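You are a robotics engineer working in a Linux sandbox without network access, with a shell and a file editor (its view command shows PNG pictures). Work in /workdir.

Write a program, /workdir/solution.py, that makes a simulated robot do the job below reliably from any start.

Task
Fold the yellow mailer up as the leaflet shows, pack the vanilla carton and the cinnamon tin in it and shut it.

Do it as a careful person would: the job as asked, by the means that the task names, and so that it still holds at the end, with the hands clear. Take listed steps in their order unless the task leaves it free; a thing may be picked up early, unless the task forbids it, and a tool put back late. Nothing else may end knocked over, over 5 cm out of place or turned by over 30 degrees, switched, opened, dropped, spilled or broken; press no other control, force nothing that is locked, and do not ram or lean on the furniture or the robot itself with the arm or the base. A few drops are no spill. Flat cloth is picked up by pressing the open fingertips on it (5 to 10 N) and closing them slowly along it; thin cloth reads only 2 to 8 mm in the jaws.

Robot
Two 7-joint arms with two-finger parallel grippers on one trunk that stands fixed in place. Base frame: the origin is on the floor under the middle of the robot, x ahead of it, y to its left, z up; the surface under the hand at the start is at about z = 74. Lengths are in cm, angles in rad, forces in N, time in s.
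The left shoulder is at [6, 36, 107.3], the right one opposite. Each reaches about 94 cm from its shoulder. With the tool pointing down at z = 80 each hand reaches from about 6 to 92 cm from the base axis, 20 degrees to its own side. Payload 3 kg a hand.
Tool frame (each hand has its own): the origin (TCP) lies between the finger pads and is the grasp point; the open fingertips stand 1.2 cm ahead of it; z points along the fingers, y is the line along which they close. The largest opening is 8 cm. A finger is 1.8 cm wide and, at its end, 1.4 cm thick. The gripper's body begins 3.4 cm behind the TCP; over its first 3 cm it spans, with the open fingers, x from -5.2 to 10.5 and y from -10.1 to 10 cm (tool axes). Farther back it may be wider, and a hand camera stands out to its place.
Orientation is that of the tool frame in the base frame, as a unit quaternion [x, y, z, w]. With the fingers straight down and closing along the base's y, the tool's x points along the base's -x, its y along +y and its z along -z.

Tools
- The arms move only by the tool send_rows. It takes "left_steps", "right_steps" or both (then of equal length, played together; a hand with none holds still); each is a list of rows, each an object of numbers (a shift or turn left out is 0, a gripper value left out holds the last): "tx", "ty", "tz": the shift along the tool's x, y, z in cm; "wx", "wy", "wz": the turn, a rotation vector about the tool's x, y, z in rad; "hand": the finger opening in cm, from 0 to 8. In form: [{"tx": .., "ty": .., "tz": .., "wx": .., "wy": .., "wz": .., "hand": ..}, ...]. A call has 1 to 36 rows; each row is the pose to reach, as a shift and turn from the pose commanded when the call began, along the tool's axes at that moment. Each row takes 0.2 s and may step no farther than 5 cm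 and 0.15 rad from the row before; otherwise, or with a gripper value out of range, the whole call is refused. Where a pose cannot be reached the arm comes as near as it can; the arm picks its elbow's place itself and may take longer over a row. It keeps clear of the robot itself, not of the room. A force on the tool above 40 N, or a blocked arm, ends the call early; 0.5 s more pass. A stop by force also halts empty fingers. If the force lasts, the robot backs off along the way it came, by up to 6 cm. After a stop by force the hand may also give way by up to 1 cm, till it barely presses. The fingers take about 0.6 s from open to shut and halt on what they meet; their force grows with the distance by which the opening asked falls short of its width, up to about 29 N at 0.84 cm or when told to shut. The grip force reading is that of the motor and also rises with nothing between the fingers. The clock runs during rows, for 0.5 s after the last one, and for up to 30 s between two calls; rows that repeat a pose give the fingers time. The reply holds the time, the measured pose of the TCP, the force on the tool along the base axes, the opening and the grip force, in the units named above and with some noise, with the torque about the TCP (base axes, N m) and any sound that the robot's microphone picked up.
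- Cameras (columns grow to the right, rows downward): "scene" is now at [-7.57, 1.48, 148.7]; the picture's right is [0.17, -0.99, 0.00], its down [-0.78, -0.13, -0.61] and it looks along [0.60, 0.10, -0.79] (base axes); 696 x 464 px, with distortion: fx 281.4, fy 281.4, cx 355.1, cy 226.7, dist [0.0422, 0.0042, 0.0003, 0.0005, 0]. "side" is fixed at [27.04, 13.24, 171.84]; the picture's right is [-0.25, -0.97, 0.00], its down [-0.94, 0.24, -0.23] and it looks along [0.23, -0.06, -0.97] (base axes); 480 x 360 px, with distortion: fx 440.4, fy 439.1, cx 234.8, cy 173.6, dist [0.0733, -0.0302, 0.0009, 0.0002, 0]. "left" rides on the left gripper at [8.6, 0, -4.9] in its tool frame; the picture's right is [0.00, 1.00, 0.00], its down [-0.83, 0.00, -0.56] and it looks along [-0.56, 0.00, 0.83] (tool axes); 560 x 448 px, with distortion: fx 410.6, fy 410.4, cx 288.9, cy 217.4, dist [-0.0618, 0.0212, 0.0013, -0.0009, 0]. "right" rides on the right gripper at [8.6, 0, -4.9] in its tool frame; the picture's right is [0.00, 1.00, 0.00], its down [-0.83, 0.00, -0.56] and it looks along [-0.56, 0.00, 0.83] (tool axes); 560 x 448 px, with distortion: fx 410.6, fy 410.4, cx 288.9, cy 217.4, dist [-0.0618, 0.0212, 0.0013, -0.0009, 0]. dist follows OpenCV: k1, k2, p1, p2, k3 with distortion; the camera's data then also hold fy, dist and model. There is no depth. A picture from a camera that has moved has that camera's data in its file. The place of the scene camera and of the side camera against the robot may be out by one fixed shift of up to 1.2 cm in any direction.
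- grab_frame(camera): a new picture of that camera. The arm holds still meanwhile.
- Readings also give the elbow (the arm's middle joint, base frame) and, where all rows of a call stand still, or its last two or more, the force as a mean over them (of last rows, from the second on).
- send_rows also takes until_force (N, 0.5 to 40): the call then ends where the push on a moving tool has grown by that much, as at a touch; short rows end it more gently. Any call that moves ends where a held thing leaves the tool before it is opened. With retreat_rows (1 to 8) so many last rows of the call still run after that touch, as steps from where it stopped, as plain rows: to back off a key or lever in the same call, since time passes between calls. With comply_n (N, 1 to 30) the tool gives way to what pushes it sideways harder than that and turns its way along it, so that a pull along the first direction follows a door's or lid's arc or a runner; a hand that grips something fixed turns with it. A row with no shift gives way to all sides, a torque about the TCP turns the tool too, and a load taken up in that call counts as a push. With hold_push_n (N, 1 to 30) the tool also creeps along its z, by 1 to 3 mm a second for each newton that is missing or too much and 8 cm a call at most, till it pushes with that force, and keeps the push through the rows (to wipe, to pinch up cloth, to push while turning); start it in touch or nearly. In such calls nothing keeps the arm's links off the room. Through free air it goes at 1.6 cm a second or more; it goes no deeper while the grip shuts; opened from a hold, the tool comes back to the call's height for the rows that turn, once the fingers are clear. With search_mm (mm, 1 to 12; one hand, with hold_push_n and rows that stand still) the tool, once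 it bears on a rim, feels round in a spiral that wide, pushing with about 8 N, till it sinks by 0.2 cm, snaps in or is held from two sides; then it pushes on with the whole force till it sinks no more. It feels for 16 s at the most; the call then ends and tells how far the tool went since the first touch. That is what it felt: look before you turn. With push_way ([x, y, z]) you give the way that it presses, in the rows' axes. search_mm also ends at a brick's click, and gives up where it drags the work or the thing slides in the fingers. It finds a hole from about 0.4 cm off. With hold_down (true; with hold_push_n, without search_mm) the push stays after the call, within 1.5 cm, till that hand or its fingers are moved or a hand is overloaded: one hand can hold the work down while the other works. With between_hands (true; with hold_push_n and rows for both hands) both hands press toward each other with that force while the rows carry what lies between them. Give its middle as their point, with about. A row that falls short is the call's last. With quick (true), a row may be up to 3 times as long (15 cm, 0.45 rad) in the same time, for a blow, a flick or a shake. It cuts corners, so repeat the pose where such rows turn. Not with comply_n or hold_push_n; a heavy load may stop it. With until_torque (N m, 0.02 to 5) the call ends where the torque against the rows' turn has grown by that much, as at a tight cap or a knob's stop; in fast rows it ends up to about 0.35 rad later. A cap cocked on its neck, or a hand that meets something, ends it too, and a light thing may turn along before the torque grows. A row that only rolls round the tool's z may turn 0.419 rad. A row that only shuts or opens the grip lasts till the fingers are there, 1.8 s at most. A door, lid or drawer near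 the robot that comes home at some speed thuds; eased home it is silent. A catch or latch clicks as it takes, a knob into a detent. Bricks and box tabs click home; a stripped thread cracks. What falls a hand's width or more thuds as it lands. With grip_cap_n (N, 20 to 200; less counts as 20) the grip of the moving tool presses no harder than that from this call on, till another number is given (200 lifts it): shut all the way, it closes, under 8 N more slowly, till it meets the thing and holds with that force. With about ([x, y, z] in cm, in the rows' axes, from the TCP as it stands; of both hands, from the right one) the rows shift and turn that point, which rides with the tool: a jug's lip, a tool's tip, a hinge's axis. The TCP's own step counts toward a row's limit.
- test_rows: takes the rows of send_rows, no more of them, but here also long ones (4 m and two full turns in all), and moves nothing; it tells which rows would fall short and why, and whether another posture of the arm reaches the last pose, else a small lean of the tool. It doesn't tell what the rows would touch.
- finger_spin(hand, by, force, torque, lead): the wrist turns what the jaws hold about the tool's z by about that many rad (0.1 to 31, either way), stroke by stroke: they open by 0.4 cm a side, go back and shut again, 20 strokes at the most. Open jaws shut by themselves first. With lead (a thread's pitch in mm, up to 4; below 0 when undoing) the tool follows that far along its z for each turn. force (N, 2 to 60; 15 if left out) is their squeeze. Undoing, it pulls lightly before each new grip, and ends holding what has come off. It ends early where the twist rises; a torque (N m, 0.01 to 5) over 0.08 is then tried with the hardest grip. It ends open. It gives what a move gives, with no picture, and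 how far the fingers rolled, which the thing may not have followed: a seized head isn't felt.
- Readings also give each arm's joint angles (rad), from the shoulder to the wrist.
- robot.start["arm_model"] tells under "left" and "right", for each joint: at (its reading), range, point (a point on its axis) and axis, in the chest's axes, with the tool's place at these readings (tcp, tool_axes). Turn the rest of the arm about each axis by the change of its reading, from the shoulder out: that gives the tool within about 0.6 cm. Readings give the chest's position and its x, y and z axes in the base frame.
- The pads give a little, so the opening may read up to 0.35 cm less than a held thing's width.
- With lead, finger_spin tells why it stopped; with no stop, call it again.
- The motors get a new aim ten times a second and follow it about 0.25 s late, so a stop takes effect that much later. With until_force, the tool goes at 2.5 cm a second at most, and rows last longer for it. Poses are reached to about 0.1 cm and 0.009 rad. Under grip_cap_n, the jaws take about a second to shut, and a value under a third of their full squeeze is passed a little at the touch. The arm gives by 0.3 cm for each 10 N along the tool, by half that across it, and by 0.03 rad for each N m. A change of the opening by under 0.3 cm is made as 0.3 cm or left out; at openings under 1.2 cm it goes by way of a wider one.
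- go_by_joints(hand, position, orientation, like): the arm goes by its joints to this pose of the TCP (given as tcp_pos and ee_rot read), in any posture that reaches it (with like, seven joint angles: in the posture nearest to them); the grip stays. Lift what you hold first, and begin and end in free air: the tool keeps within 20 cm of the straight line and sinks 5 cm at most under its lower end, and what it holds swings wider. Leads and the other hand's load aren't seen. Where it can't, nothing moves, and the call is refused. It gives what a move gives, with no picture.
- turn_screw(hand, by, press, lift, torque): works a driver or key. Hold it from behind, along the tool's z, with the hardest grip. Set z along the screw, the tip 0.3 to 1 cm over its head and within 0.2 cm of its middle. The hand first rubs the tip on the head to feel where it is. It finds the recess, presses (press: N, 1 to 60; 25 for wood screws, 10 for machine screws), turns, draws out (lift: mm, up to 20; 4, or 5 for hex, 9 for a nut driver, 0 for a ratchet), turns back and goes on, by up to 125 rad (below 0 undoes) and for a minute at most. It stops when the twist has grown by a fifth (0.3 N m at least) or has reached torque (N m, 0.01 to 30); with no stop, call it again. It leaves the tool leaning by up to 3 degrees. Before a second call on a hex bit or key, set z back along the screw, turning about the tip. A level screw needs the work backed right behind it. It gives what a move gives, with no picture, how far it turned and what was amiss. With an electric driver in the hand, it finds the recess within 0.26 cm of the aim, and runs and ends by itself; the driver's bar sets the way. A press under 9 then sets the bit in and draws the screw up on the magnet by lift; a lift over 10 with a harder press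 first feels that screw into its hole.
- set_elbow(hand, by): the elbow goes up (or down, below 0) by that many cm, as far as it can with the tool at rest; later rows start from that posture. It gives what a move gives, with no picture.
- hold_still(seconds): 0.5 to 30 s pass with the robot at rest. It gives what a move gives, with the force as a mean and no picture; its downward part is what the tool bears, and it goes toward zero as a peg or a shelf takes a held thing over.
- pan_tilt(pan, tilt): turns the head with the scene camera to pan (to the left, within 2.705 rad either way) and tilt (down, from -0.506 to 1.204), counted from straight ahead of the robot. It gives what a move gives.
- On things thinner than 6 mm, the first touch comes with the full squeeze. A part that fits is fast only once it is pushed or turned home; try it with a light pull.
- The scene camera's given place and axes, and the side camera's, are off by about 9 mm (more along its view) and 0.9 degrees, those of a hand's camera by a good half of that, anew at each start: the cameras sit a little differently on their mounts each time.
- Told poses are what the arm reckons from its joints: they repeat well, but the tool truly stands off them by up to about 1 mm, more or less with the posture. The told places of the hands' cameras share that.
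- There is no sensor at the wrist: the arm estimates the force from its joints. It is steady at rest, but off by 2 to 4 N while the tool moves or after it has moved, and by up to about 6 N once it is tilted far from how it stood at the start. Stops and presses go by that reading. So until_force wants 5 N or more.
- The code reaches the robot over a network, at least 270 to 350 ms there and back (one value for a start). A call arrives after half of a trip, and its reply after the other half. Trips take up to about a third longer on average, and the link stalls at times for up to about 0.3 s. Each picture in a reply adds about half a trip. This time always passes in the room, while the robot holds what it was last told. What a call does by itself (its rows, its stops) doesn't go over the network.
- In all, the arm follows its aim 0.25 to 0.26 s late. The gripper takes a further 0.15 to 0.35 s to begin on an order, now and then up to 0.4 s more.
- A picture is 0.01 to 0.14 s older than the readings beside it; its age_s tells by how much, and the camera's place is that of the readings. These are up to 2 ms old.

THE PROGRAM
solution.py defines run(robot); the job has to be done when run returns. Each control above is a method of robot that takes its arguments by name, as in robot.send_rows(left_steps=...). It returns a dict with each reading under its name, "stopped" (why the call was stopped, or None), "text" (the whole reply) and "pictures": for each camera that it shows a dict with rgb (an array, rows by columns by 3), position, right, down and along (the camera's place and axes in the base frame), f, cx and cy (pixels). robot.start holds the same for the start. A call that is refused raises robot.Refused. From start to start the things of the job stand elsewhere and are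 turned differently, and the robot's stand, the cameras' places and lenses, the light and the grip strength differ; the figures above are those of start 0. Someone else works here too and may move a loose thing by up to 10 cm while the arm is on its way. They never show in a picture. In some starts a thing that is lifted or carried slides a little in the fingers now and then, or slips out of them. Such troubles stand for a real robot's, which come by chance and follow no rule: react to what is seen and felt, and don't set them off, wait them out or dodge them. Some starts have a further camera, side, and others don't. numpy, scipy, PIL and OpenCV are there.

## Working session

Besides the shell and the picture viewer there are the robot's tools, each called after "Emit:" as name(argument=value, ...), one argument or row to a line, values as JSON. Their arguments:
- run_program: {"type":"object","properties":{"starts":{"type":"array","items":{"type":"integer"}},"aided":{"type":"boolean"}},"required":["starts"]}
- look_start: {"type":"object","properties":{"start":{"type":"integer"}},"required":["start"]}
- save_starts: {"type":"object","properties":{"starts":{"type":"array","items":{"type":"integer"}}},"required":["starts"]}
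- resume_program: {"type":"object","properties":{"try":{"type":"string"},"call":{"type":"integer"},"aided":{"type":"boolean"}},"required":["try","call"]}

Start 0 reads:
t: 0.0
left_tcp_pos: [58.16, 34.83, 106.55]
left_ee_rot: [-0.001, 1.0, 0.0, 0.0]
left_contact_force: [0.0, 0.0, 0.0]
left_ft_torque: [0.0, 0.0, 0.0]
left_gripper_width: 8.01
left_gripper_force: 0.2
left_joint angles: [0.028, -0.07, -0.005, 2.166, -0.002, 1.045, 0.024]
left_elbow: [12.01, 35.89, 139.39]
right_tcp_pos: [56.03, -17.1, 99.94]
right_ee_rot: [0.0, 1.0, 0.0, 0.0]
right_contact_force: [0.0, 0.0, 0.0]
right_ft_torque: [0.0, 0.0, 0.0]
right_gripper_width: 8.01
right_gripper_force: 0.1
right_joint angles: [0.276, 0.045, 0.086, 2.208, -0.005, 0.888, 0.365]
right_elbow: [15.11, -32.7, 138.5]
chest position: [0.0, -0.0, 107.31]
chest axes: [[1.0, 0.0004, 0.0], [-0.0004, 1.0, 0.0], [0.0, 0.0, 1.0]]
head pan, tilt: [0.166, 0.918]
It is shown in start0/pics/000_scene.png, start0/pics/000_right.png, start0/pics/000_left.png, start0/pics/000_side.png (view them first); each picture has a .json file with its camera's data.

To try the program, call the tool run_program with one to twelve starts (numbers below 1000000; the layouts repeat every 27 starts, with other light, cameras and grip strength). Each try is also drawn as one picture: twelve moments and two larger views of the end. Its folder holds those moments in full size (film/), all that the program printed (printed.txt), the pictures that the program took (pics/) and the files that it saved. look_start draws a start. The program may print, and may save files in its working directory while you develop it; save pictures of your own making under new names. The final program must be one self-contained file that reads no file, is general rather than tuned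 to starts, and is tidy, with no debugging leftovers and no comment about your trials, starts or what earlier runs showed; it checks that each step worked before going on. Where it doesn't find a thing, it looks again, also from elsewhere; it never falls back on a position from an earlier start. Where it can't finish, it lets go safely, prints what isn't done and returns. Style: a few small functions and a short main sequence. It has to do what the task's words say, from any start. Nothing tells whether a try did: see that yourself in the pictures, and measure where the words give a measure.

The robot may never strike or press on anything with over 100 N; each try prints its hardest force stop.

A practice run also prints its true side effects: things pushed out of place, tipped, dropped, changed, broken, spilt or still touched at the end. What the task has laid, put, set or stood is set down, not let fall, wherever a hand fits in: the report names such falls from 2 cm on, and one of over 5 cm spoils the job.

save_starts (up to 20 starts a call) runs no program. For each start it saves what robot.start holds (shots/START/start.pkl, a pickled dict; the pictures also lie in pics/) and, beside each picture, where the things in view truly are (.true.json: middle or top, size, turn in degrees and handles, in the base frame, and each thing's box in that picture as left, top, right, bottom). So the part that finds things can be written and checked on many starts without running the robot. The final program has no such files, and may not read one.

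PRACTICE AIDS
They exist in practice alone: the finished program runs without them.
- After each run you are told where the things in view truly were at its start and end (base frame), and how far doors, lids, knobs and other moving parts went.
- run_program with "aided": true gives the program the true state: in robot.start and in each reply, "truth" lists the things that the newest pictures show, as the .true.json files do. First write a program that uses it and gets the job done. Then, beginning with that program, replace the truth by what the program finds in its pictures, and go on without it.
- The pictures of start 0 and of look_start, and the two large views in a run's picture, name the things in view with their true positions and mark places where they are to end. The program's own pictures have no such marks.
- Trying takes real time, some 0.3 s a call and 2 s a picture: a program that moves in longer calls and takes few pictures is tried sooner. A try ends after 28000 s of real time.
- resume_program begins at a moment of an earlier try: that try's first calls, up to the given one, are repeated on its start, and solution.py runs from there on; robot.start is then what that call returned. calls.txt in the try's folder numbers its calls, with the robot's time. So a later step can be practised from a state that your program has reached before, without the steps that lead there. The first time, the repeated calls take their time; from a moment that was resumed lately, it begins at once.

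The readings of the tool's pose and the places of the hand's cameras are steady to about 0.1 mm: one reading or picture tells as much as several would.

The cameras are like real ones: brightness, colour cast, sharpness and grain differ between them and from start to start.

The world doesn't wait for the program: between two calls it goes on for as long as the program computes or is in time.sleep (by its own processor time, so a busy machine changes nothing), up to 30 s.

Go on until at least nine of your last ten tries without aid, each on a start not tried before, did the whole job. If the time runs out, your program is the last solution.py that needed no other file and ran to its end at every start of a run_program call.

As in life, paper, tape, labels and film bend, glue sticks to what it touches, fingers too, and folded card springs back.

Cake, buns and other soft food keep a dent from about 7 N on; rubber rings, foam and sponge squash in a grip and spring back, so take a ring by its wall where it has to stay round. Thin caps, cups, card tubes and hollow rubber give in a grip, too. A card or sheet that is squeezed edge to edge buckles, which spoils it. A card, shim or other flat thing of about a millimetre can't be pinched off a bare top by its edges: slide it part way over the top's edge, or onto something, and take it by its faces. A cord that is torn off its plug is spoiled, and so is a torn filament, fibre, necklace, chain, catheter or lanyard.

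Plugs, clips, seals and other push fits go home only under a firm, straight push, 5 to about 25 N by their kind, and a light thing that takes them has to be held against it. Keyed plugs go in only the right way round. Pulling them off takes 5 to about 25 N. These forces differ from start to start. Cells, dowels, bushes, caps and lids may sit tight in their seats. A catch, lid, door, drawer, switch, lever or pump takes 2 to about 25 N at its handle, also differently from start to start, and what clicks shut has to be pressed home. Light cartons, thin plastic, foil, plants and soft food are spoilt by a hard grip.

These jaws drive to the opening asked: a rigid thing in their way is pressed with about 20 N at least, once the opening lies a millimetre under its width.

```bash
cd /workdir; ls -laR . | head -50; cat start0/pics/*.json; nproc; free -g; python3 -c "import cv2, scipy, numpy; print(cv2.__version__, scipy.__version__, numpy.__version__)"
```

```text
.:
total 16
drwxr-xr-x  4 agent agent 4096 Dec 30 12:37 .
drwxr-xr-x 22 root  root  4096 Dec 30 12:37 ..
drwxr-xr-x  2 agent agent 4096 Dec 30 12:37 pics
drwxr-xr-x  3 agent agent 4096 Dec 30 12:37 start0

./pics:
total 8
drwxr-xr-x 2 agent agent 4096 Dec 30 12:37 .
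drwxr-xr-x 4 agent agent 4096 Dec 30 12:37 ..

./start0:
total 12
drwxr-xr-x 3 agent agent 4096 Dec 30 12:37 .
drwxr-xr-x 4 agent agent 4096 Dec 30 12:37 ..
drwxr-xr-x 2 agent agent 4096 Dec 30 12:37 pics

./start0/pics:
total 1432
drwxr-xr-x 2 agent agent   4096 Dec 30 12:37 .
drwxr-xr-x 3 agent agent   4096 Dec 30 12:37 ..
-rw-r--r-- 1 agent agent    272 Jan  1  1970 000_left.json
-rw-r--r-- 1 agent agent 358791 Jan  1  1970 000_left.png
-rw-r--r-- 1 agent agent    273 Jan  1  1970 000_right.json
-rw-r--r-- 1 agent agent 315435 Jan  1  1970 000_right.png
-rw-r--r-- 1 agent agent    270 Jan  1  1970 000_scene.json
-rw-r--r-- 1 agent agent 491172 Jan  1  1970 000_scene.png
-rw-r--r-- 1 agent agent    275 Jan  1  1970 000_side.json
-rw-r--r-- 1 agent agent 267053 Jan  1  1970 000_side.png
{"position": [49.57, 34.86, 111.42], "right": [-0.0018, 1.0, -0.0005], "down": [0.8273, 0.0017, 0.5617], "along": [0.5617, 0.0006, -0.8274], "f": 410.6, "cx": 288.9, "cy": 217.4, "fy": 410.4, "dist": [-0.0618, 0.0212, 0.0013, -0.0009, 0], "model": "radial", "age_s": 0.02}{"position": [47.39, -17.12, 104.9], "right": [-0.0011, 1.0, -0.0006], "down": [0.8273, 0.0013, 0.5619], "along": [0.5619, 0.0002, -0.8273], "f": 410.6, "cx": 288.9, "cy": 217.4, "fy": 410.4, "dist": [-0.0618, 0.0212, 0.0013, -0.0009, 0], "model": "radial", "age_s": 0.044}{"position": [-7.57, 1.48, 148.7], "right": [0.1663, -0.9861, 0.0], "down": [-0.7834, -0.1321, -0.6073], "along": [0.5988, 0.101, -0.7945], "f": 281.4, "cx": 355.1, "cy": 226.7, "fy": 281.4, "dist": [0.0422, 0.0042, 0.0003, 0.0005, 0], "model": "radial", "age_s": 0.027}{"position": [27.04, 13.24, 171.84], "right": [-0.2451, -0.9695, 0.0], "down": [-0.9426, 0.2383, -0.2337], "along": [0.2266, -0.0573, -0.9723], "f": 440.4, "cx": 234.8, "cy": 173.6, "fy":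 439.1, "dist": [0.0733, -0.0302, 0.0009, 0.0002, 0], "model": "radial", "age_s": 0.043}2
               total        used        free      shared  buff/cache   available
Mem:               3           0           3           0           0           3
Swap:              0           0           0
4.12.0 1.16.1 2.3.5
```

View /workdir/start0/pics/000_scene.png

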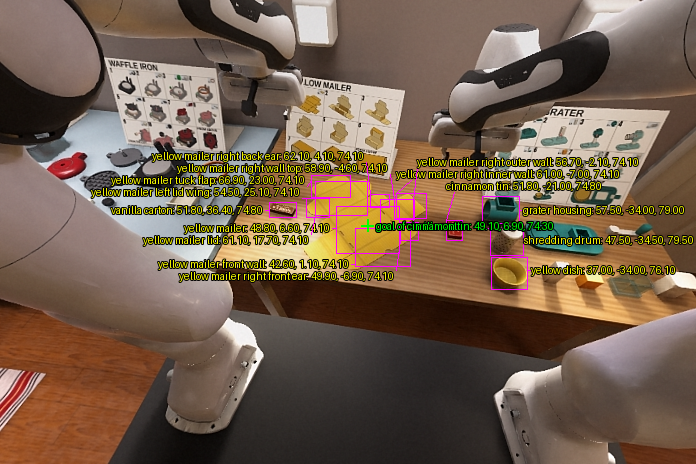

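View /workdir/start0/pics/000_right.png

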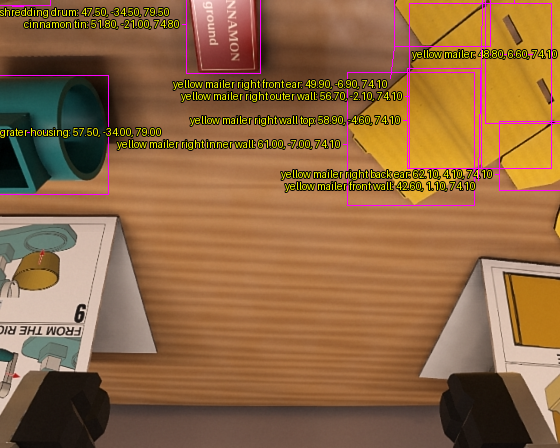

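View /workdir/start0/pics/000_left.png

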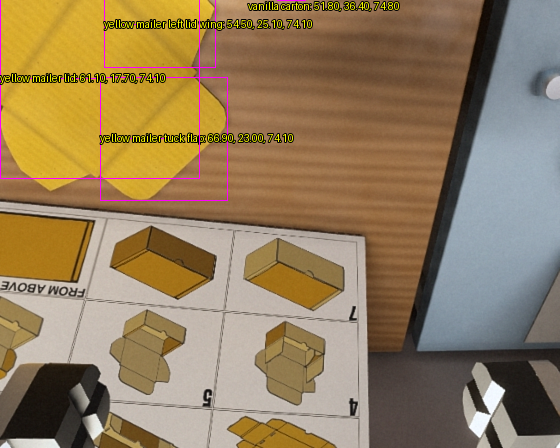

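View /workdir/start0/pics/000_side.png

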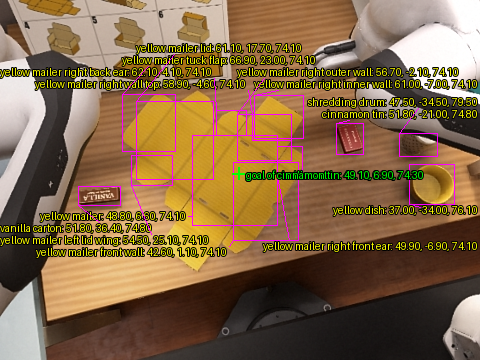

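Emit:
save_starts(
  starts=[0,1,2,3,4,5,6,7,8,9,10,11,12,13],
)

```text
shots/0: start.pkl, pics/000_scene.true.json, pics/000_right.true.json, pics/000_left.true.json, pics/000_side.true.json
shots/1: start.pkl, pics/000_scene.true.json, pics/000_right.true.json, pics/000_left.true.json, pics/000_side.true.json
shots/2: start.pkl, pics/000_scene.true.json, pics/000_right.true.json, pics/000_left.true.json, pics/000_side.true.json
shots/3: start.pkl, pics/000_scene.true.json, pics/000_right.true.json, pics/000_left.true.json, pics/000_side.true.json
shots/4: start.pkl, pics/000_scene.true.json, pics/000_right.true.json, pics/000_left.true.json, pics/000_side.true.json
shots/5: start.pkl, pics/000_scene.true.json, pics/000_right.true.json, pics/000_left.true.json, pics/000_side.true.json
shots/6: start.pkl, pics/000_scene.true.json, pics/000_right.true.json, pics/000_left.true.json, pics/000_side.true.json
shots/7: start.pkl, pics/000_scene.true.json, pics/000_right.true.json, pics/000_left.true.json, pics/000_side.true.json
shots/8: start.pkl, pics/000_scene.true.json, pics/000_right.true.json, pics/000_left.true.json, pics/000_side.true.json
shots/9: start.pkl, pics/000_scene.true.json, pics/000_right.true.json, pics/000_left.true.json, pics/000_side.true.json
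shots/10: start.pkl, pics/000_scene.true.json, pics/000_right.true.json, pics/000_left.true.json, pics/000_side.true.json
shots/11: start.pkl, pics/000_scene.true.json, pics/000_right.true.json, pics/000_left.true.json, pics/000_side.true.json
shots/12: start.pkl, pics/000_scene.true.json, pics/000_right.true.json, pics/000_left.true.json, pics/000_side.true.json
shots/13: start.pkl, pics/000_scene.true.json, pics/000_right.true.json, pics/000_left.true.json, pics/000_side.true.json
```

Emit:
save_starts(
  starts=[14,15,16,17,18,19,20,21,22,23,24,25,26],
)

```text
shots/14: start.pkl, pics/000_scene.true.json, pics/000_right.true.json, pics/000_left.true.json, pics/000_side.true.json
shots/15: start.pkl, pics/000_scene.true.json, pics/000_right.true.json, pics/000_left.true.json, pics/000_side.true.json
shots/16: start.pkl, pics/000_scene.true.json, pics/000_right.true.json, pics/000_left.true.json, pics/000_side.true.json
shots/17: start.pkl, pics/000_scene.true.json, pics/000_right.true.json, pics/000_left.true.json, pics/000_side.true.json
shots/18: start.pkl, pics/000_scene.true.json, pics/000_right.true.json, pics/000_left.true.json, pics/000_side.true.json
shots/19: start.pkl, pics/000_scene.true.json, pics/000_right.true.json, pics/000_left.true.json, pics/000_side.true.json
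shots/20: start.pkl, pics/000_scene.true.json, pics/000_right.true.json, pics/000_left.true.json, pics/000_side.true.json
shots/21: start.pkl, pics/000_scene.true.json, pics/000_right.true.json, pics/000_left.true.json, pics/000_side.true.json
shots/22: start.pkl, pics/000_scene.true.json, pics/000_right.true.json, pics/000_left.true.json, pics/000_side.true.json
shots/23: start.pkl, pics/000_scene.true.json, pics/000_right.true.json, pics/000_left.true.json, pics/000_side.true.json
shots/24: start.pkl, pics/000_scene.true.json, pics/000_right.true.json, pics/000_left.true.json, pics/000_side.true.json
shots/25: start.pkl, pics/000_scene.true.json, pics/000_right.true.json, pics/000_left.true.json, pics/000_side.true.json
shots/26: start.pkl, pics/000_scene.true.json, pics/000_right.true.json, pics/000_left.true.json, pics/000_side.true.json
```

```bash
cd /workdir; ls shots/0 shots/0/pics; cat shots/0/pics/000_side.true.json; echo; python3 -c "
import pickle
d=pickle.load(open('shots/0/start.pkl','rb'))
for k,v in d.items():
    if k=='pictures':
        for c,p in v.items(): print(c,{a:(b if a!='rgb' else b.shape) for a,b in p.items()})
    else: print(k,':',v)
"
```

```text
shots/0:
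pics
start.pkl

shots/0/pics:
000_left.json
000_left.png
000_left.true.json
000_right.json
000_right.png
000_right.true.json
000_scene.json
000_scene.png
000_scene.true.json
000_side.json
000_side.png
000_side.true.json
{"time_s": 0.0, "things": [{"name": "yellow mailer", "centre": [48.8, 6.6, 74.1], "size": [17.6, 10.8, 0.3], "yaw": -48.0, "tilt": 0, "foot_top_z": [74.0, 74.3], "box": [192, 135, 277, 225]}, {"name": "vanilla carton", "centre": [51.8, 36.4, 74.8], "size": [8.5, 3.0, 1.7], "yaw": 83.0, "tilt": 0, "foot_top_z": [74.0, 75.7], "box": [78, 186, 120, 205]}, {"name": "yellow mailer inside", "top": [49.1, 6.9, 74.3], "size": [13.2, 8.1], "yaw": -48.0}, {"name": "cinnamon tin", "centre": [51.8, -21.0, 74.8], "size": [6.2, 4.2, 1.7], "yaw": 1.0, "tilt": 0, "foot_top_z": [74.0, 75.7], "box": [336, 123, 363, 154]}, {"name": "grater housing", "centre": [57.5, -34.0, 79.0], "size": [8.0, 6.7, 10.1], "yaw": -90.0, "tilt": 0, "foot_top_z": [74.0, 84.1]}, {"name": "shredding drum", "centre": [47.5, -34.5, 79.5], "size": [5.6, 5.6, 11.0], "yaw": -90.0, "tilt": 0, "foot_top_z": [74.0, 85.0], "box": [399, 133, 437, 156]}, {"name": "yellow mailer right inner wall", "centre": [61.0, -7.0, 74.1], "handles": [[62.5, -8.5, 74.1]], "moves": "turns", "axis": [-0.74, -0.67, 0.0], "pivot": [59.1, -4.8, 74.1], "now": 0.0, "shut_open": [90.0, 0.0], "box": [254, 95, 303, 138]}, {"name": "yellow mailer right front ear", "centre": [49.9, -6.9, 74.1], "handles": [[51.5, -8.0, 74.1]], "moves": "turns", "axis": [-0.74, -0.67, 0.0], "pivot": [48.2, -5.3, 74.1], "now": -0.0, "shut_open": [90.0, 0.0], "box": [277, 146, 302, 175]}, {"name": "yellow mailer right wall top", "centre": [58.9, -4.6, 74.1], "moves": "turns", "axis": [-0.74, -0.67, 0.0], "pivot": [58.6, -4.3, 74.1], "now": 0.0, "shut_open":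 [90.0, 0.0], "box": [252, 114, 291, 140]}, {"name": "yellow mailer right outer wall", "centre": [56.7, -2.1, 74.1], "moves": "turns", "axis": [-0.74, -0.67, 0.0], "pivot": [54.7, 0.1, 74.1], "now": -0.0, "shut_open": [90.0, 0.0], "box": [237, 114, 291, 160]}, {"name": "yellow mailer right back ear", "centre": [62.1, 4.1, 74.1], "handles": [[63.1, 2.5, 74.1]], "moves": "turns", "axis": [-0.74, -0.67, 0.0], "pivot": [60.7, 6.0, 74.1], "now": 0.0, "shut_open": [90.0, 0.0], "box": [216, 110, 246, 135]}, {"name": "yellow mailer left lid wing", "centre": [54.5, 25.1, 74.1], "handles": [[53.9, 27.3, 74.1]], "moves": "turns", "axis": [0.74, 0.67, 0.0], "pivot": [55.8, 23.3, 74.1], "now": 0.0, "shut_open": [90.0, 0.0], "box": [131, 155, 172, 185]}, {"name": "yellow mailer front wall", "centre": [42.6, 1.1, 74.1], "moves": "turns", "axis": [-0.67, 0.74, 0.0], "pivot": [44.8, 3.0, 74.1], "now": 0.0, "shut_open": [90.0, 0.0], "box": [233, 162, 298, 240]}, {"name": "yellow dish", "centre": [37.0, -34.0, 76.1], "size": [8.6, 8.4, 4.3], "yaw": -90.0, "tilt": 0, "foot_top_z": [74.0, 78.3], "box": [409, 164, 454, 204]}, {"name": "yellow mailer tuck flap", "centre": [66.9, 23.0, 74.1], "handles": [[68.2, 24.2, 74.1]], "moves": "turns", "axis": [0.67, -0.74, 0.0], "pivot": [64.9, 21.2, 74.1], "now": -0.0, "shut_open": [90.0, 0.0], "box": [122, 94, 175, 151]}, {"name": "yellow mailer lid", "centre": [61.1, 17.7, 74.1], "moves": "turns", "axis": [0.67, -0.74, 0.0], "pivot": [57.2, 14.2, 74.1], "now": -0.0, "shut_open": [90.0, 0.0], "box": [136, 101, 213, 179]}]}
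stopped : None
text : t: 0.0
left_tcp_pos: [58.16, 34.83, 106.55]
left_ee_rot: [-0.001, 1.0, 0.0, 0.0]
left_contact_force: [0.0, 0.0, 0.0]
left_ft_torque: [0.0, 0.0, 0.0]
left_gripper_width: 8.01
left_gripper_force: 0.2
left_joint angles: [0.028, -0.07, -0.005, 2.166, -0.002, 1.045, 0.024]
left_elbow: [12.01, 35.89, 139.39]
right_tcp_pos: [56.03, -17.1, 99.94]
right_ee_rot: [0.0, 1.0, 0.0, 0.0]
right_contact_force: [0.0, 0.0, 0.0]
right_ft_torque: [0.0, 0.0, 0.0]
right_gripper_width: 8.01
right_gripper_force: 0.1
right_joint angles: [0.276, 0.045, 0.086, 2.208, -0.005, 0.888, 0.365]
right_elbow: [15.11, -32.7, 138.5]
chest position: [0.0, -0.0, 107.31]
chest axes: [[1.0, 0.0004, 0.0], [-0.0004, 1.0, 0.0], [0.0, 0.0, 1.0]]
head pan, tilt: [0.166, 0.918]
t : 0.0
left_tcp_pos : [58.16, 34.83, 106.55]
left_ee_rot : [-0.001, 1.0, 0.0, 0.0]
left_contact_force : [0.0, 0.0, 0.0]
left_ft_torque : [0.0, 0.0, 0.0]
left_gripper_width : 8.01
left_gripper_force : 0.2
left_joint angles : [0.028, -0.07, -0.005, 2.166, -0.002, 1.045, 0.024]
left_elbow : [12.01, 35.89, 139.39]
right_tcp_pos : [56.03, -17.1, 99.94]
right_ee_rot : [0.0, 1.0, 0.0, 0.0]
right_contact_force : [0.0, 0.0, 0.0]
right_ft_torque : [0.0, 0.0, 0.0]
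right_gripper_width : 8.01
right_gripper_force : 0.1
right_joint angles : [0.276, 0.045, 0.086, 2.208, -0.005, 0.888, 0.365]
right_elbow : [15.11, -32.7, 138.5]
chest position : [0.0, -0.0, 107.31]
chest axes : [[1.0, 0.0004, 0.0], [-0.0004, 1.0, 0.0], [0.0, 0.0, 1.0]]
head pan, tilt : [0.166, 0.918]
scene {'position': array([ -7.57,   1.48, 148.7 ]), 'right': array([ 0.1663, -0.9861,  0.    ]), 'down': array([-0.7834, -0.1321, -0.6073]), 'along': array([ 0.5988,  0.101 , -0.7945]), 'f': 281.4, 'cx': 355.1, 'cy': 226.7, 'fy': 281.4, 'dist': array([0.0422, 0.0042, 0.0003, 0.0005, 0.    ]), 'model': 'radial', 'age_s': 0.027, 'rgb': (464, 696, 3)}
right {'position': array([ 47.39, -17.12, 104.9 ]), 'right': array([-1.1e-03,  1.0e+00, -6.0e-04]), 'down': array([0.8273, 0.0013, 0.5619]), 'along': array([ 5.619e-01,  2.000e-04, -8.273e-01]), 'f': 410.6, 'cx': 288.9, 'cy': 217.4, 'fy': 410.4, 'dist': array([-0.0618,  0.0212,  0.0013, -0.0009,  0.    ]), 'model': 'radial', 'age_s': 0.044, 'rgb': (448, 560, 3)}
left {'position': array([ 49.57,  34.86, 111.42]), 'right': array([-1.8e-03,  1.0e+00, -5.0e-04]), 'down': array([0.8273, 0.0017, 0.5617]), 'along': array([ 5.617e-01,  6.000e-04, -8.274e-01]), 'f': 410.6, 'cx': 288.9, 'cy': 217.4, 'fy': 410.4, 'dist': array([-0.0618,  0.0212,  0.0013, -0.0009,  0.    ]), 'model': 'radial', 'age_s': 0.02, 'rgb': (448, 560, 3)}
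side {'position': array([ 27.04,  13.24, 171.84]), 'right': array([-0.2451, -0.9695,  0.    ]), 'down': array([-0.9426,  0.2383, -0.2337]), 'along': array([ 0.2266, -0.0573, -0.9723]), 'f': 440.4, 'cx': 234.8, 'cy': 173.6, 'fy': 439.1, 'dist': array([ 0.0733, -0.0302,  0.0009,  0.0002,  0.    ]), 'model': 'radial', 'age_s': 0.043, 'rgb': (360, 480, 3)}
arm_model : {'left': {'at': [0.02758, -0.06912, -0.00454, 2.1656, -0.00087, 1.04545, 0.02426], 'range': [[-2.86234, 2.86234], [-1.72788, 1.72788], [-2.86234, 2.86234], [0.10472, 3.03687], [-2.86234, 2.86234], [-0.57596, 3.12414], [-3.64774, 2.07694]], 'point': [[6.0, 36.0, 0.0], [6.0, 36.0, 0.0], [3.82, 36.06, 31.52], [12.05, 35.87, 32.09], [49.39, 35.01, 19.96], [49.39, 35.01, 19.96], [58.18, 34.8, 9.26]], 'axis': [[0.0, 0.0, -1.0], [0.0277, 0.9996, 0.0], [0.069, -0.0019, -0.9976], [0.023, 0.9997, -0.0003], [-0.8647, 0.0201, 0.5018], [0.0235, 0.9997, 0.0004], [0.0004, -0.0005, 1.0]], 'slides': [False, False, False, False, False, False, False], 'tcp': [58.18, 34.81, -0.74], 'tool_axes': [[-1.0, -0.0008, 0.0004], [-0.0008, 1.0, 0.0005], [-0.0004, 0.0005, -1.0]]}, 'right': {'at': [0.27541, 0.04573, 0.08587, 2.20837, -0.00489, 0.88837, 0.36408], 'range': [[-2.86234, 2.86234], [-1.72788, 1.72788], [-2.86234, 2.86234], [0.10472, 3.03687], [-2.86234, 2.86234], [-0.57596, 3.12414], [-3.64774, 2.07694]], 'point': [[6.0, -36.0, 0.0], [6.0, -36.0, 0.0], [7.39, -35.61, 31.57], [15.1, -32.69, 31.19], [47.81, -20.26, 13.35], [47.81, -20.26, 13.35], [56.02, -17.12, 2.65]], 'axis': [[0.0, 0.0, 1.0], [-0.272, 0.9623, 0.0], [0.044, 0.0124, 0.999], [-0.3535, 0.9354, 0.0039], [0.7247, 0.2765, -0.6312], [-0.3564, 0.9343, 0.0001], [-0.0006, -0.0001, -1.0]], 'slides': [False, False, False, False, False, False, False], 'tcp': [56.02, -17.13, -7.35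], 'tool_axes': [[-1.0, -0.0003, 0.0006], [-0.0003, 1.0, -0.0001], [-0.0006, -0.0001, -1.0]]}}
```

```bash
cd /workdir; cat > ls_truth.py <<'E'
import json,glob,pickle
for s in range(27):
    T={}
    for f in glob.glob(f'shots/{s}/pics/*.true.json'):
        for t in json.load(open(f))['things']: T.setdefault(t['name'],t)
    d=pickle.load(open(f'shots/{s}/start.pkl','rb'))
    print(s, list(d['pictures']), d['left_tcp_pos'], d['right_tcp_pos'], d['chest position'], d['head pan, tilt'])
    for n,t in T.items():
        if 'moves' in t or 'inside' in n: continue
        print('    ',n,t.get('centre'),t.get('size'),t.get('yaw'))
E
python3 ls_truth.py
```

```text
0 ['scene', 'right', 'left', 'side'] [58.16, 34.83, 106.55] [56.03, -17.1, 99.94] [0.0, -0.0, 107.31] [0.166, 0.918]
     yellow mailer [48.8, 6.6, 74.1] [17.6, 10.8, 0.3] -48.0
     vanilla carton [51.8, 36.4, 74.8] [8.5, 3.0, 1.7] 83.0
     cinnamon tin [51.8, -21.0, 74.8] [6.2, 4.2, 1.7] 1.0
     grater housing [57.5, -34.0, 79.0] [8.0, 6.7, 10.1] -90.0
     shredding drum [47.5, -34.5, 79.5] [5.6, 5.6, 11.0] -90.0
     yellow dish [37.0, -34.0, 76.1] [8.6, 8.4, 4.3] -90.0
1 ['scene', 'right', 'left', 'side'] [61.49, 16.39, 105.62] [51.7, -30.79, 100.42] [-0.01, 0.0, 107.29] [-0.01, 0.887]
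     yellow mailer [51.3, -7.3, 74.1] [17.6, 10.8, 0.3] -63.0
     vanilla carton [53.3, 16.3, 74.8] [8.5, 3.0, 1.7] -77.0
     cinnamon tin [65.3, -36.1, 74.8] [6.2, 4.2, 1.7] -43.0
     heat dial [65.5, 33.5, 74.8] [2.4, 2.4, 1.7] -90.0
     shredding drum [52.5, -59.5, 79.5] [5.6, 5.6, 11.0] -90.0
2 ['scene', 'right', 'left', 'side'] [63.92, 16.07, 107.27] [52.24, -29.57, 103.97] [-0.0, -0.0, 107.31] [-0.035, 0.883]
     yellow mailer [53.1, -8.4, 74.1] [17.6, 10.8, 0.3] 108.0
     vanilla carton [62.0, 23.0, 74.8] [8.5, 3.0, 1.7] -94.0
     cinnamon tin [53.4, -35.5, 74.8] [6.2, 4.2, 1.7] 124.0
     shredding drum [52.5, -54.5, 79.5] [5.6, 5.6, 11.0] -90.0
     grater housing [62.5, -54.0, 79.0] [8.0, 6.7, 10.1] -90.0
3 ['scene', 'right', 'left', 'side'] [64.49, 25.98, 102.0] [56.6, -27.06, 104.76] [0.01, 0.0, 107.31] [-0.07, 0.855]
     yellow mailer [57.2, -0.7, 74.1] [17.6, 10.8, 0.3] -170.0
     vanilla carton [61.2, 23.0, 74.8] [8.5, 3.0, 1.7] -158.0
     cinnamon tin [56.0, -35.6, 74.8] [6.2, 4.2, 1.7] -91.0
     heat dial [70.5, 38.5, 74.8] [2.4, 2.4, 1.7] -90.0
     hinge pin [60.7, 41.5, 74.8] [1.6, 1.6, 8.4] -90.0
     shredding drum [57.5, -54.5, 79.5] [5.6, 5.6, 11.0] -90.0
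     drip tray [61.7, 51.0, 75.0] [9.2, 12.2, 2.0] -90.0
4 ['scene', 'right', 'left', 'side'] [60.66, 2.27, 101.97] [49.38, -37.13, 104.32] [0.0, 0.0, 107.29] [-0.19, 0.948]
     yellow mailer [46.6, -12.7, 74.1] [17.6, 10.8, 0.3] -140.0
     vanilla carton [41.4, 9.7, 74.8] [8.5, 3.0, 1.7] -146.0
     cinnamon tin [44.8, -48.4, 74.8] [6.2, 4.2, 1.7] 31.0
     shredding drum [52.5, -59.5, 79.5] [5.6, 5.6, 11.0] -90.0
5 ['scene', 'right', 'left', 'side'] [47.28, 27.51, 102.77] [57.06, -14.98, 99.22] [0.0, 0.01, 107.31] [-0.031, 0.84]
     yellow mailer [59.1, 6.5, 74.1] [17.6, 10.8, 0.3] -97.0
     vanilla carton [61.3, 35.0, 74.8] [8.5, 3.0, 1.7] 34.0
     cinnamon tin [63.1, -29.1, 74.8] [6.2, 4.2, 1.7] -57.0
     shredding drum [62.5, -39.5, 79.5] [5.6, 5.6, 11.0] -90.0
6 ['scene', 'right', 'left', 'side'] [61.21, 16.86, 105.73] [57.78, -36.68, 104.32] [0.01, 0.0, 107.3] [-0.117, 0.897]
     yellow mailer [56.0, -10.7, 74.1] [17.6, 10.8, 0.3] 97.0
     vanilla carton [51.0, 18.1, 74.8] [8.5, 3.0, 1.7] -111.0
     cinnamon tin [40.4, -31.4, 74.8] [6.2, 4.2, 1.7] 118.0
     shredding drum [52.5, -44.5, 79.5] [5.6, 5.6, 11.0] -90.0
     grater housing [62.5, -44.0, 79.0] [8.0, 6.7, 10.1] -90.0
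     yellow dish [42.0, -44.0, 76.1] [8.6, 8.4, 4.3] -90.0
     grater column [43.5, -56.0, 77.7] [3.0, 2.6, 7.5] -90.0
7 ['scene', 'right', 'left', 'side'] [65.11, 22.34, 97.24] [50.32, -24.73, 98.48] [0.01, -0.01, 107.31] [-0.012, 0.812]
     yellow mailer [57.0, 0.5, 74.1] [17.6, 10.8, 0.3] -120.0
     vanilla carton [76.5, 17.2, 74.8] [8.5, 3.0, 1.7] -74.0
     cinnamon tin [74.8, -32.4, 74.8] [6.2, 4.2, 1.7] -144.0
     shredding drum [57.5, -44.5, 79.5] [5.6, 5.6, 11.0] -90.0
     yellow dish [47.0, -44.0, 76.1] [8.6, 8.4, 4.3] -90.0
8 ['scene', 'right', 'left', 'side'] [48.36, 4.12, 100.52] [42.38, -42.79, 97.21] [-0.01, 0.0, 107.29] [-0.278, 0.88]
     yellow mailer [53.9, -17.3, 74.1] [17.6, 10.8, 0.3] -69.0
     vanilla carton [64.0, 15.4, 74.8] [8.5, 3.0, 1.7] -6.0
     cinnamon tin [45.6, -46.7, 74.8] [6.2, 4.2, 1.7] -76.0
     yellow dish [47.0, -59.0, 76.1] [8.6, 8.4, 4.3] -90.0
     shredding drum [57.5, -59.5, 79.5] [5.6, 5.6, 11.0] -90.0
9 ['scene', 'right', 'left', 'side'] [62.17, 31.52, 98.12] [55.28, -15.92, 108.11] [-0.0, -0.01, 107.29] [0.145, 0.848]
     yellow mailer [61.1, 11.3, 74.1] [17.6, 10.8, 0.3] -173.0
     vanilla carton [51.6, 28.9, 74.8] [8.5, 3.0, 1.7] -103.0
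     cinnamon tin [61.3, -25.2, 74.8] [6.2, 4.2, 1.7] 1.0
     heat dial [70.5, 48.5, 74.8] [2.4, 2.4, 1.7] -90.0
     hinge pin [60.7, 51.5, 74.8] [1.6, 1.6, 8.4] -90.0
10 ['scene', 'right', 'left', 'side'] [48.95, 25.62, 99.83] [49.15, -24.7, 104.63] [0.0, 0.0, 107.32] [0.021, 0.82]
     yellow mailer [62.3, 0.5, 74.1] [17.6, 10.8, 0.3] -136.0
     vanilla carton [56.1, 32.0, 74.8] [8.5, 3.0, 1.7] -135.0
     cinnamon tin [54.5, -24.8, 74.8] [6.2, 4.2, 1.7] -134.0
     shredding drum [62.5, -39.5, 79.5] [5.6, 5.6, 11.0] -90.0
     yellow dish [52.0, -39.0, 76.1] [8.6, 8.4, 4.3] -90.0
     grater housing [72.5, -39.0, 79.0] [8.0, 6.7, 10.1] -90.0
11 ['scene', 'right', 'left', 'side'] [59.0, 21.65, 100.2] [59.95, -28.8, 99.88] [-0.0, 0.01, 107.3] [0.072, 0.86]
     yellow mailer [59.2, -2.3, 74.1] [17.6, 10.8, 0.3] 111.0
     vanilla carton [58.9, 25.7, 74.8] [8.5, 3.0, 1.7] 122.0
     cinnamon tin [66.8, -27.9, 74.8] [6.2, 4.2, 1.7] 32.0
     grater housing [62.5, -49.0, 79.0] [8.0, 6.7, 10.1] -90.0
     shredding drum [52.5, -49.5, 79.5] [5.6, 5.6, 11.0] -90.0
12 ['scene', 'right', 'left', 'side'] [53.46, 23.25, 102.88] [58.77, -32.73, 106.62] [-0.0, 0.0, 107.3] [0.031, 0.845]
     yellow mailer [58.1, -1.9, 74.1] [17.6, 10.8, 0.3] -82.0
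     vanilla carton [59.1, 27.4, 74.8] [8.5, 3.0, 1.7] -146.0
     cinnamon tin [58.7, -29.8, 74.8] [6.2, 4.2, 1.7] -165.0
     shredding drum [62.5, -49.5, 79.5] [5.6, 5.6, 11.0] -90.0
     grater housing [72.5, -49.0, 79.0] [8.0, 6.7, 10.1] -90.0
     yellow dish [52.0, -49.0, 76.1] [8.6, 8.4, 4.3] -90.0
13 ['scene', 'right', 'left', 'side'] [55.01, 22.48, 102.4] [47.31, -21.38, 100.95] [-0.0, 0.01, 107.3] [-0.017, 0.812]
     yellow mailer [60.3, 8.0, 74.1] [17.6, 10.8, 0.3] 134.0
     vanilla carton [76.7, 20.5, 74.8] [8.5, 3.0, 1.7] -155.0
     cinnamon tin [68.2, -32.4, 74.8] [6.2, 4.2, 1.7] -90.0
14 ['scene', 'right', 'left', 'side'] [59.08, 28.76, 98.04] [52.79, -15.99, 103.82] [0.02, -0.0, 107.29] [-0.037, 0.894]
     yellow mailer [45.3, -0.6, 74.1] [17.6, 10.8, 0.3] -59.0
     vanilla carton [63.4, 26.1, 74.8] [8.5, 3.0, 1.7] -138.0
     cinnamon tin [65.6, -22.0, 74.8] [6.2, 4.2, 1.7] 110.0
     heat dial [65.5, 43.5, 74.8] [2.4, 2.4, 1.7] -90.0
     hinge pin [55.7, 46.5, 74.8] [1.6, 1.6, 8.4] -90.0
15 ['scene', 'right', 'left', 'side'] [55.13, 14.7, 106.99] [62.63, -29.47, 102.03] [-0.01, 0.0, 107.31] [-0.03, 0.883]
     yellow mailer [57.5, -4.8, 74.1] [17.6, 10.8, 0.3] -16.0
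     vanilla carton [44.7, 21.7, 74.8] [8.5, 3.0, 1.7] -180.0
     cinnamon tin [63.3, -25.4, 74.8] [6.2, 4.2, 1.7] -137.0
     grater housing [62.5, -54.0, 79.0] [8.0, 6.7, 10.1] -90.0
     shredding drum [52.5, -54.5, 79.5] [5.6, 5.6, 11.0] -90.0
16 ['scene', 'right', 'left', 'side'] [46.7, 23.29, 98.72] [49.75, -22.63, 104.65] [0.01, -0.0, 107.28] [-0.105, 0.915]
     yellow mailer [50.0, -2.5, 74.1] [17.6, 10.8, 0.3] 23.0
     vanilla carton [64.5, 25.5, 74.8] [8.5, 3.0, 1.7] 53.0
     cinnamon tin [60.5, -23.5, 74.8] [6.2, 4.2, 1.7] -45.0
     hinge pin [55.7, 46.5, 74.8] [1.6, 1.6, 8.4] -90.0
17 ['scene', 'right', 'left', 'side'] [50.55, 20.29, 103.52] [60.32, -28.1, 101.54] [0.0, -0.01, 107.29] [-0.021, 0.862]
     yellow mailer [52.0, 3.0, 74.1] [17.6, 10.8, 0.3] -115.0
     vanilla carton [67.7, 26.2, 74.8] [8.5, 3.0, 1.7] 8.0
     cinnamon tin [69.2, -25.2, 74.8] [6.2, 4.2, 1.7] -102.0
     shredding drum [57.5, -44.5, 79.5] [5.6, 5.6, 11.0] -90.0
     grater housing [67.5, -44.0, 79.0] [8.0, 6.7, 10.1] -90.0
     yellow dish [47.0, -44.0, 76.1] [8.6, 8.4, 4.3] -90.0
18 ['scene', 'right', 'left', 'side'] [61.71, 31.85, 103.94] [57.63, -25.96, 107.24] [0.0, -0.0, 107.29] [0.005, 0.885]
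     yellow mailer [57.5, -2.0, 74.1] [17.6, 10.8, 0.3] -22.0
     vanilla carton [55.1, 36.5, 74.8] [8.5, 3.0, 1.7] 16.0
     cinnamon tin [43.2, -21.1, 74.8] [6.2, 4.2, 1.7] 167.0
     shredding drum [52.5, -44.5, 79.5] [5.6, 5.6, 11.0] -90.0
     heat dial [65.5, 48.5, 74.8] [2.4, 2.4, 1.7] -90.0
     grater housing [62.5, -44.0, 79.0] [8.0, 6.7, 10.1] -90.0
     hinge pin [55.7, 51.5, 74.8] [1.6, 1.6, 8.4] -90.0
     yellow dish [42.0, -44.0, 76.1] [8.6, 8.4, 4.3] -90.0
19 ['scene', 'right', 'left', 'side'] [48.24, 5.67, 102.24] [43.77, -31.85, 103.34] [-0.01, 0.01, 107.31] [-0.141, 0.848]
     yellow mailer [62.2, -15.1, 74.1] [17.6, 10.8, 0.3] 50.0
     vanilla carton [53.7, 27.9, 74.8] [8.5, 3.0, 1.7] -57.0
     cinnamon tin [57.1, -39.6, 74.8] [6.2, 4.2, 1.7] 59.0
     shredding drum [57.5, -49.5, 79.5] [5.6, 5.6, 11.0] -90.0
     yellow dish [47.0, -49.0, 76.1] [8.6, 8.4, 4.3] -90.0
20 ['scene', 'right', 'left', 'side'] [64.38, 24.53, 98.72] [54.16, -32.35, 103.29] [-0.02, 0.01, 107.29] [0.068, 0.937]
     yellow mailer [44.5, -8.7, 74.1] [17.6, 10.8, 0.3] -81.0
     vanilla carton [53.9, 17.1, 74.8] [8.5, 3.0, 1.7] 95.0
     cinnamon tin [58.1, -24.6, 74.8] [6.2, 4.2, 1.7] 17.0
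     heat dial [65.5, 38.5, 74.8] [2.4, 2.4, 1.7] -90.0
     hinge pin [55.7, 41.5, 74.8] [1.6, 1.6, 8.4] -90.0
     shredding drum [52.5, -54.5, 79.5] [5.6, 5.6, 11.0] -90.0
     grater housing [62.5, -54.0, 79.0] [8.0, 6.7, 10.1] -90.0
     overflow ring [72.0, 48.5, 74.5] [11.1, 11.1, 1.0] -90.0
21 ['scene', 'right', 'left', 'side'] [50.55, 22.83, 103.8] [63.79, -28.1, 102.85] [-0.02, 0.01, 107.3] [0.033, 0.878]
     yellow mailer [55.2, -2.6, 74.1] [17.6, 10.8, 0.3] -46.0
     vanilla carton [51.3, 21.6, 74.8] [8.5, 3.0, 1.7] -65.0
     cinnamon tin [57.6, -30.6, 74.8] [6.2, 4.2, 1.7] -93.0
     grater housing [62.5, -49.0, 79.0] [8.0, 6.7, 10.1] -90.0
     shredding drum [52.5, -49.5, 79.5] [5.6, 5.6, 11.0] -90.0
22 ['scene', 'right', 'left', 'side'] [56.1, 14.74, 97.79] [60.12, -28.71, 97.68] [0.0, 0.01, 107.3] [-0.105, 0.841]
     yellow mailer [51.7, -6.1, 74.1] [17.6, 10.8, 0.3] -86.0
     vanilla carton [58.1, 21.1, 74.8] [8.5, 3.0, 1.7] 19.0
     cinnamon tin [72.9, -24.5, 74.8] [6.2, 4.2, 1.7] -99.0
23 ['scene', 'right', 'left', 'side'] [40.86, 4.0, 106.86] [59.06, -33.06, 107.89] [0.0, 0.0, 107.3] [-0.187, 0.937]
     yellow mailer [52.9, -14.2, 74.1] [17.6, 10.8, 0.3] 46.0
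     vanilla carton [46.6, 26.7, 74.8] [8.5, 3.0, 1.7] 13.0
     cinnamon tin [39.6, -36.6, 74.8] [6.2, 4.2, 1.7] -138.0
     shredding drum [52.5, -49.5, 79.5] [5.6, 5.6, 11.0] -90.0
     grater housing [62.5, -49.0, 79.0] [8.0, 6.7, 10.1] -90.0
24 ['scene', 'right', 'left', 'side'] [52.98, 3.71, 106.08] [41.4, -36.56, 99.21] [0.0, -0.0, 107.3] [-0.251, 0.883]
     yellow mailer [48.8, -13.5, 74.1] [17.6, 10.8, 0.3] -99.0
     vanilla carton [72.5, 10.5, 74.8] [8.5, 3.0, 1.7] -114.0
     cinnamon tin [55.0, -39.2, 74.8] [6.2, 4.2, 1.7] -50.0
     shredding drum [52.5, -59.5, 79.5] [5.6, 5.6, 11.0] -90.0
     yellow dish [42.0, -59.0, 76.1] [8.6, 8.4, 4.3] -90.0
25 ['scene', 'right', 'left', 'side'] [61.36, 24.37, 98.31] [59.36, -19.34, 100.46] [0.01, -0.0, 107.3] [0.03, 0.892]
     yellow mailer [56.9, 5.0, 74.1] [17.6, 10.8, 0.3] -160.0
     vanilla carton [51.6, 22.9, 74.8] [8.5, 3.0, 1.7] 15.0
     cinnamon tin [45.7, -19.2, 74.8] [6.2, 4.2, 1.7] -169.0
     heat dial [70.5, 43.5, 74.8] [2.4, 2.4, 1.7] -90.0
26 ['scene', 'right', 'left', 'side'] [56.01, 23.95, 102.12] [60.89, -28.35, 100.18] [0.0, -0.02, 107.29] [-0.012, 0.857]
     yellow mailer [59.1, -6.5, 74.1] [17.6, 10.8, 0.3] 16.0
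     vanilla carton [74.4, 18.3, 74.8] [8.5, 3.0, 1.7] 62.0
     cinnamon tin [45.6, -25.0, 74.8] [6.2, 4.2, 1.7] -71.0
     shredding drum [57.5, -49.5, 79.5] [5.6, 5.6, 11.0] -90.0
     grater housing [67.5, -49.0, 79.0] [8.0, 6.7, 10.1] -90.0
     yellow dish [47.0, -49.0, 76.1] [8.6, 8.4, 4.3] -90.0
     hinge pin [60.7, 46.5, 74.8] [1.6, 1.6, 8.4] -90.0
```

```bash
cd /workdir; mkdir -p v; python3 - <<'E'
import pickle,cv2,numpy as np
for cam,cols,name in (('side',4,'side'),('scene',3,'scene')):
  for part,rng in enumerate((range(0,12),range(12,27))):
    ims=[]
    for s in rng:
        im=pickle.load(open(f'shots/{s}/start.pkl','rb'))['pictures'][cam]['rgb'][:,:,::-1].copy()
        if cam=='scene': im=im[40:340,100:600].copy()
        cv2.putText(im,str(s),(5,25),0,0.8,(0,255,0),2); ims.append(im)
    while len(ims)%cols: ims.append(ims[0]*0)
    M=np.vstack([np.hstack(ims[i:i+cols]) for i in range(0,len(ims),cols)])
    cv2.imwrite(f'v/m_{name}{part}.png',M)
E
```

```text
(no output)
```

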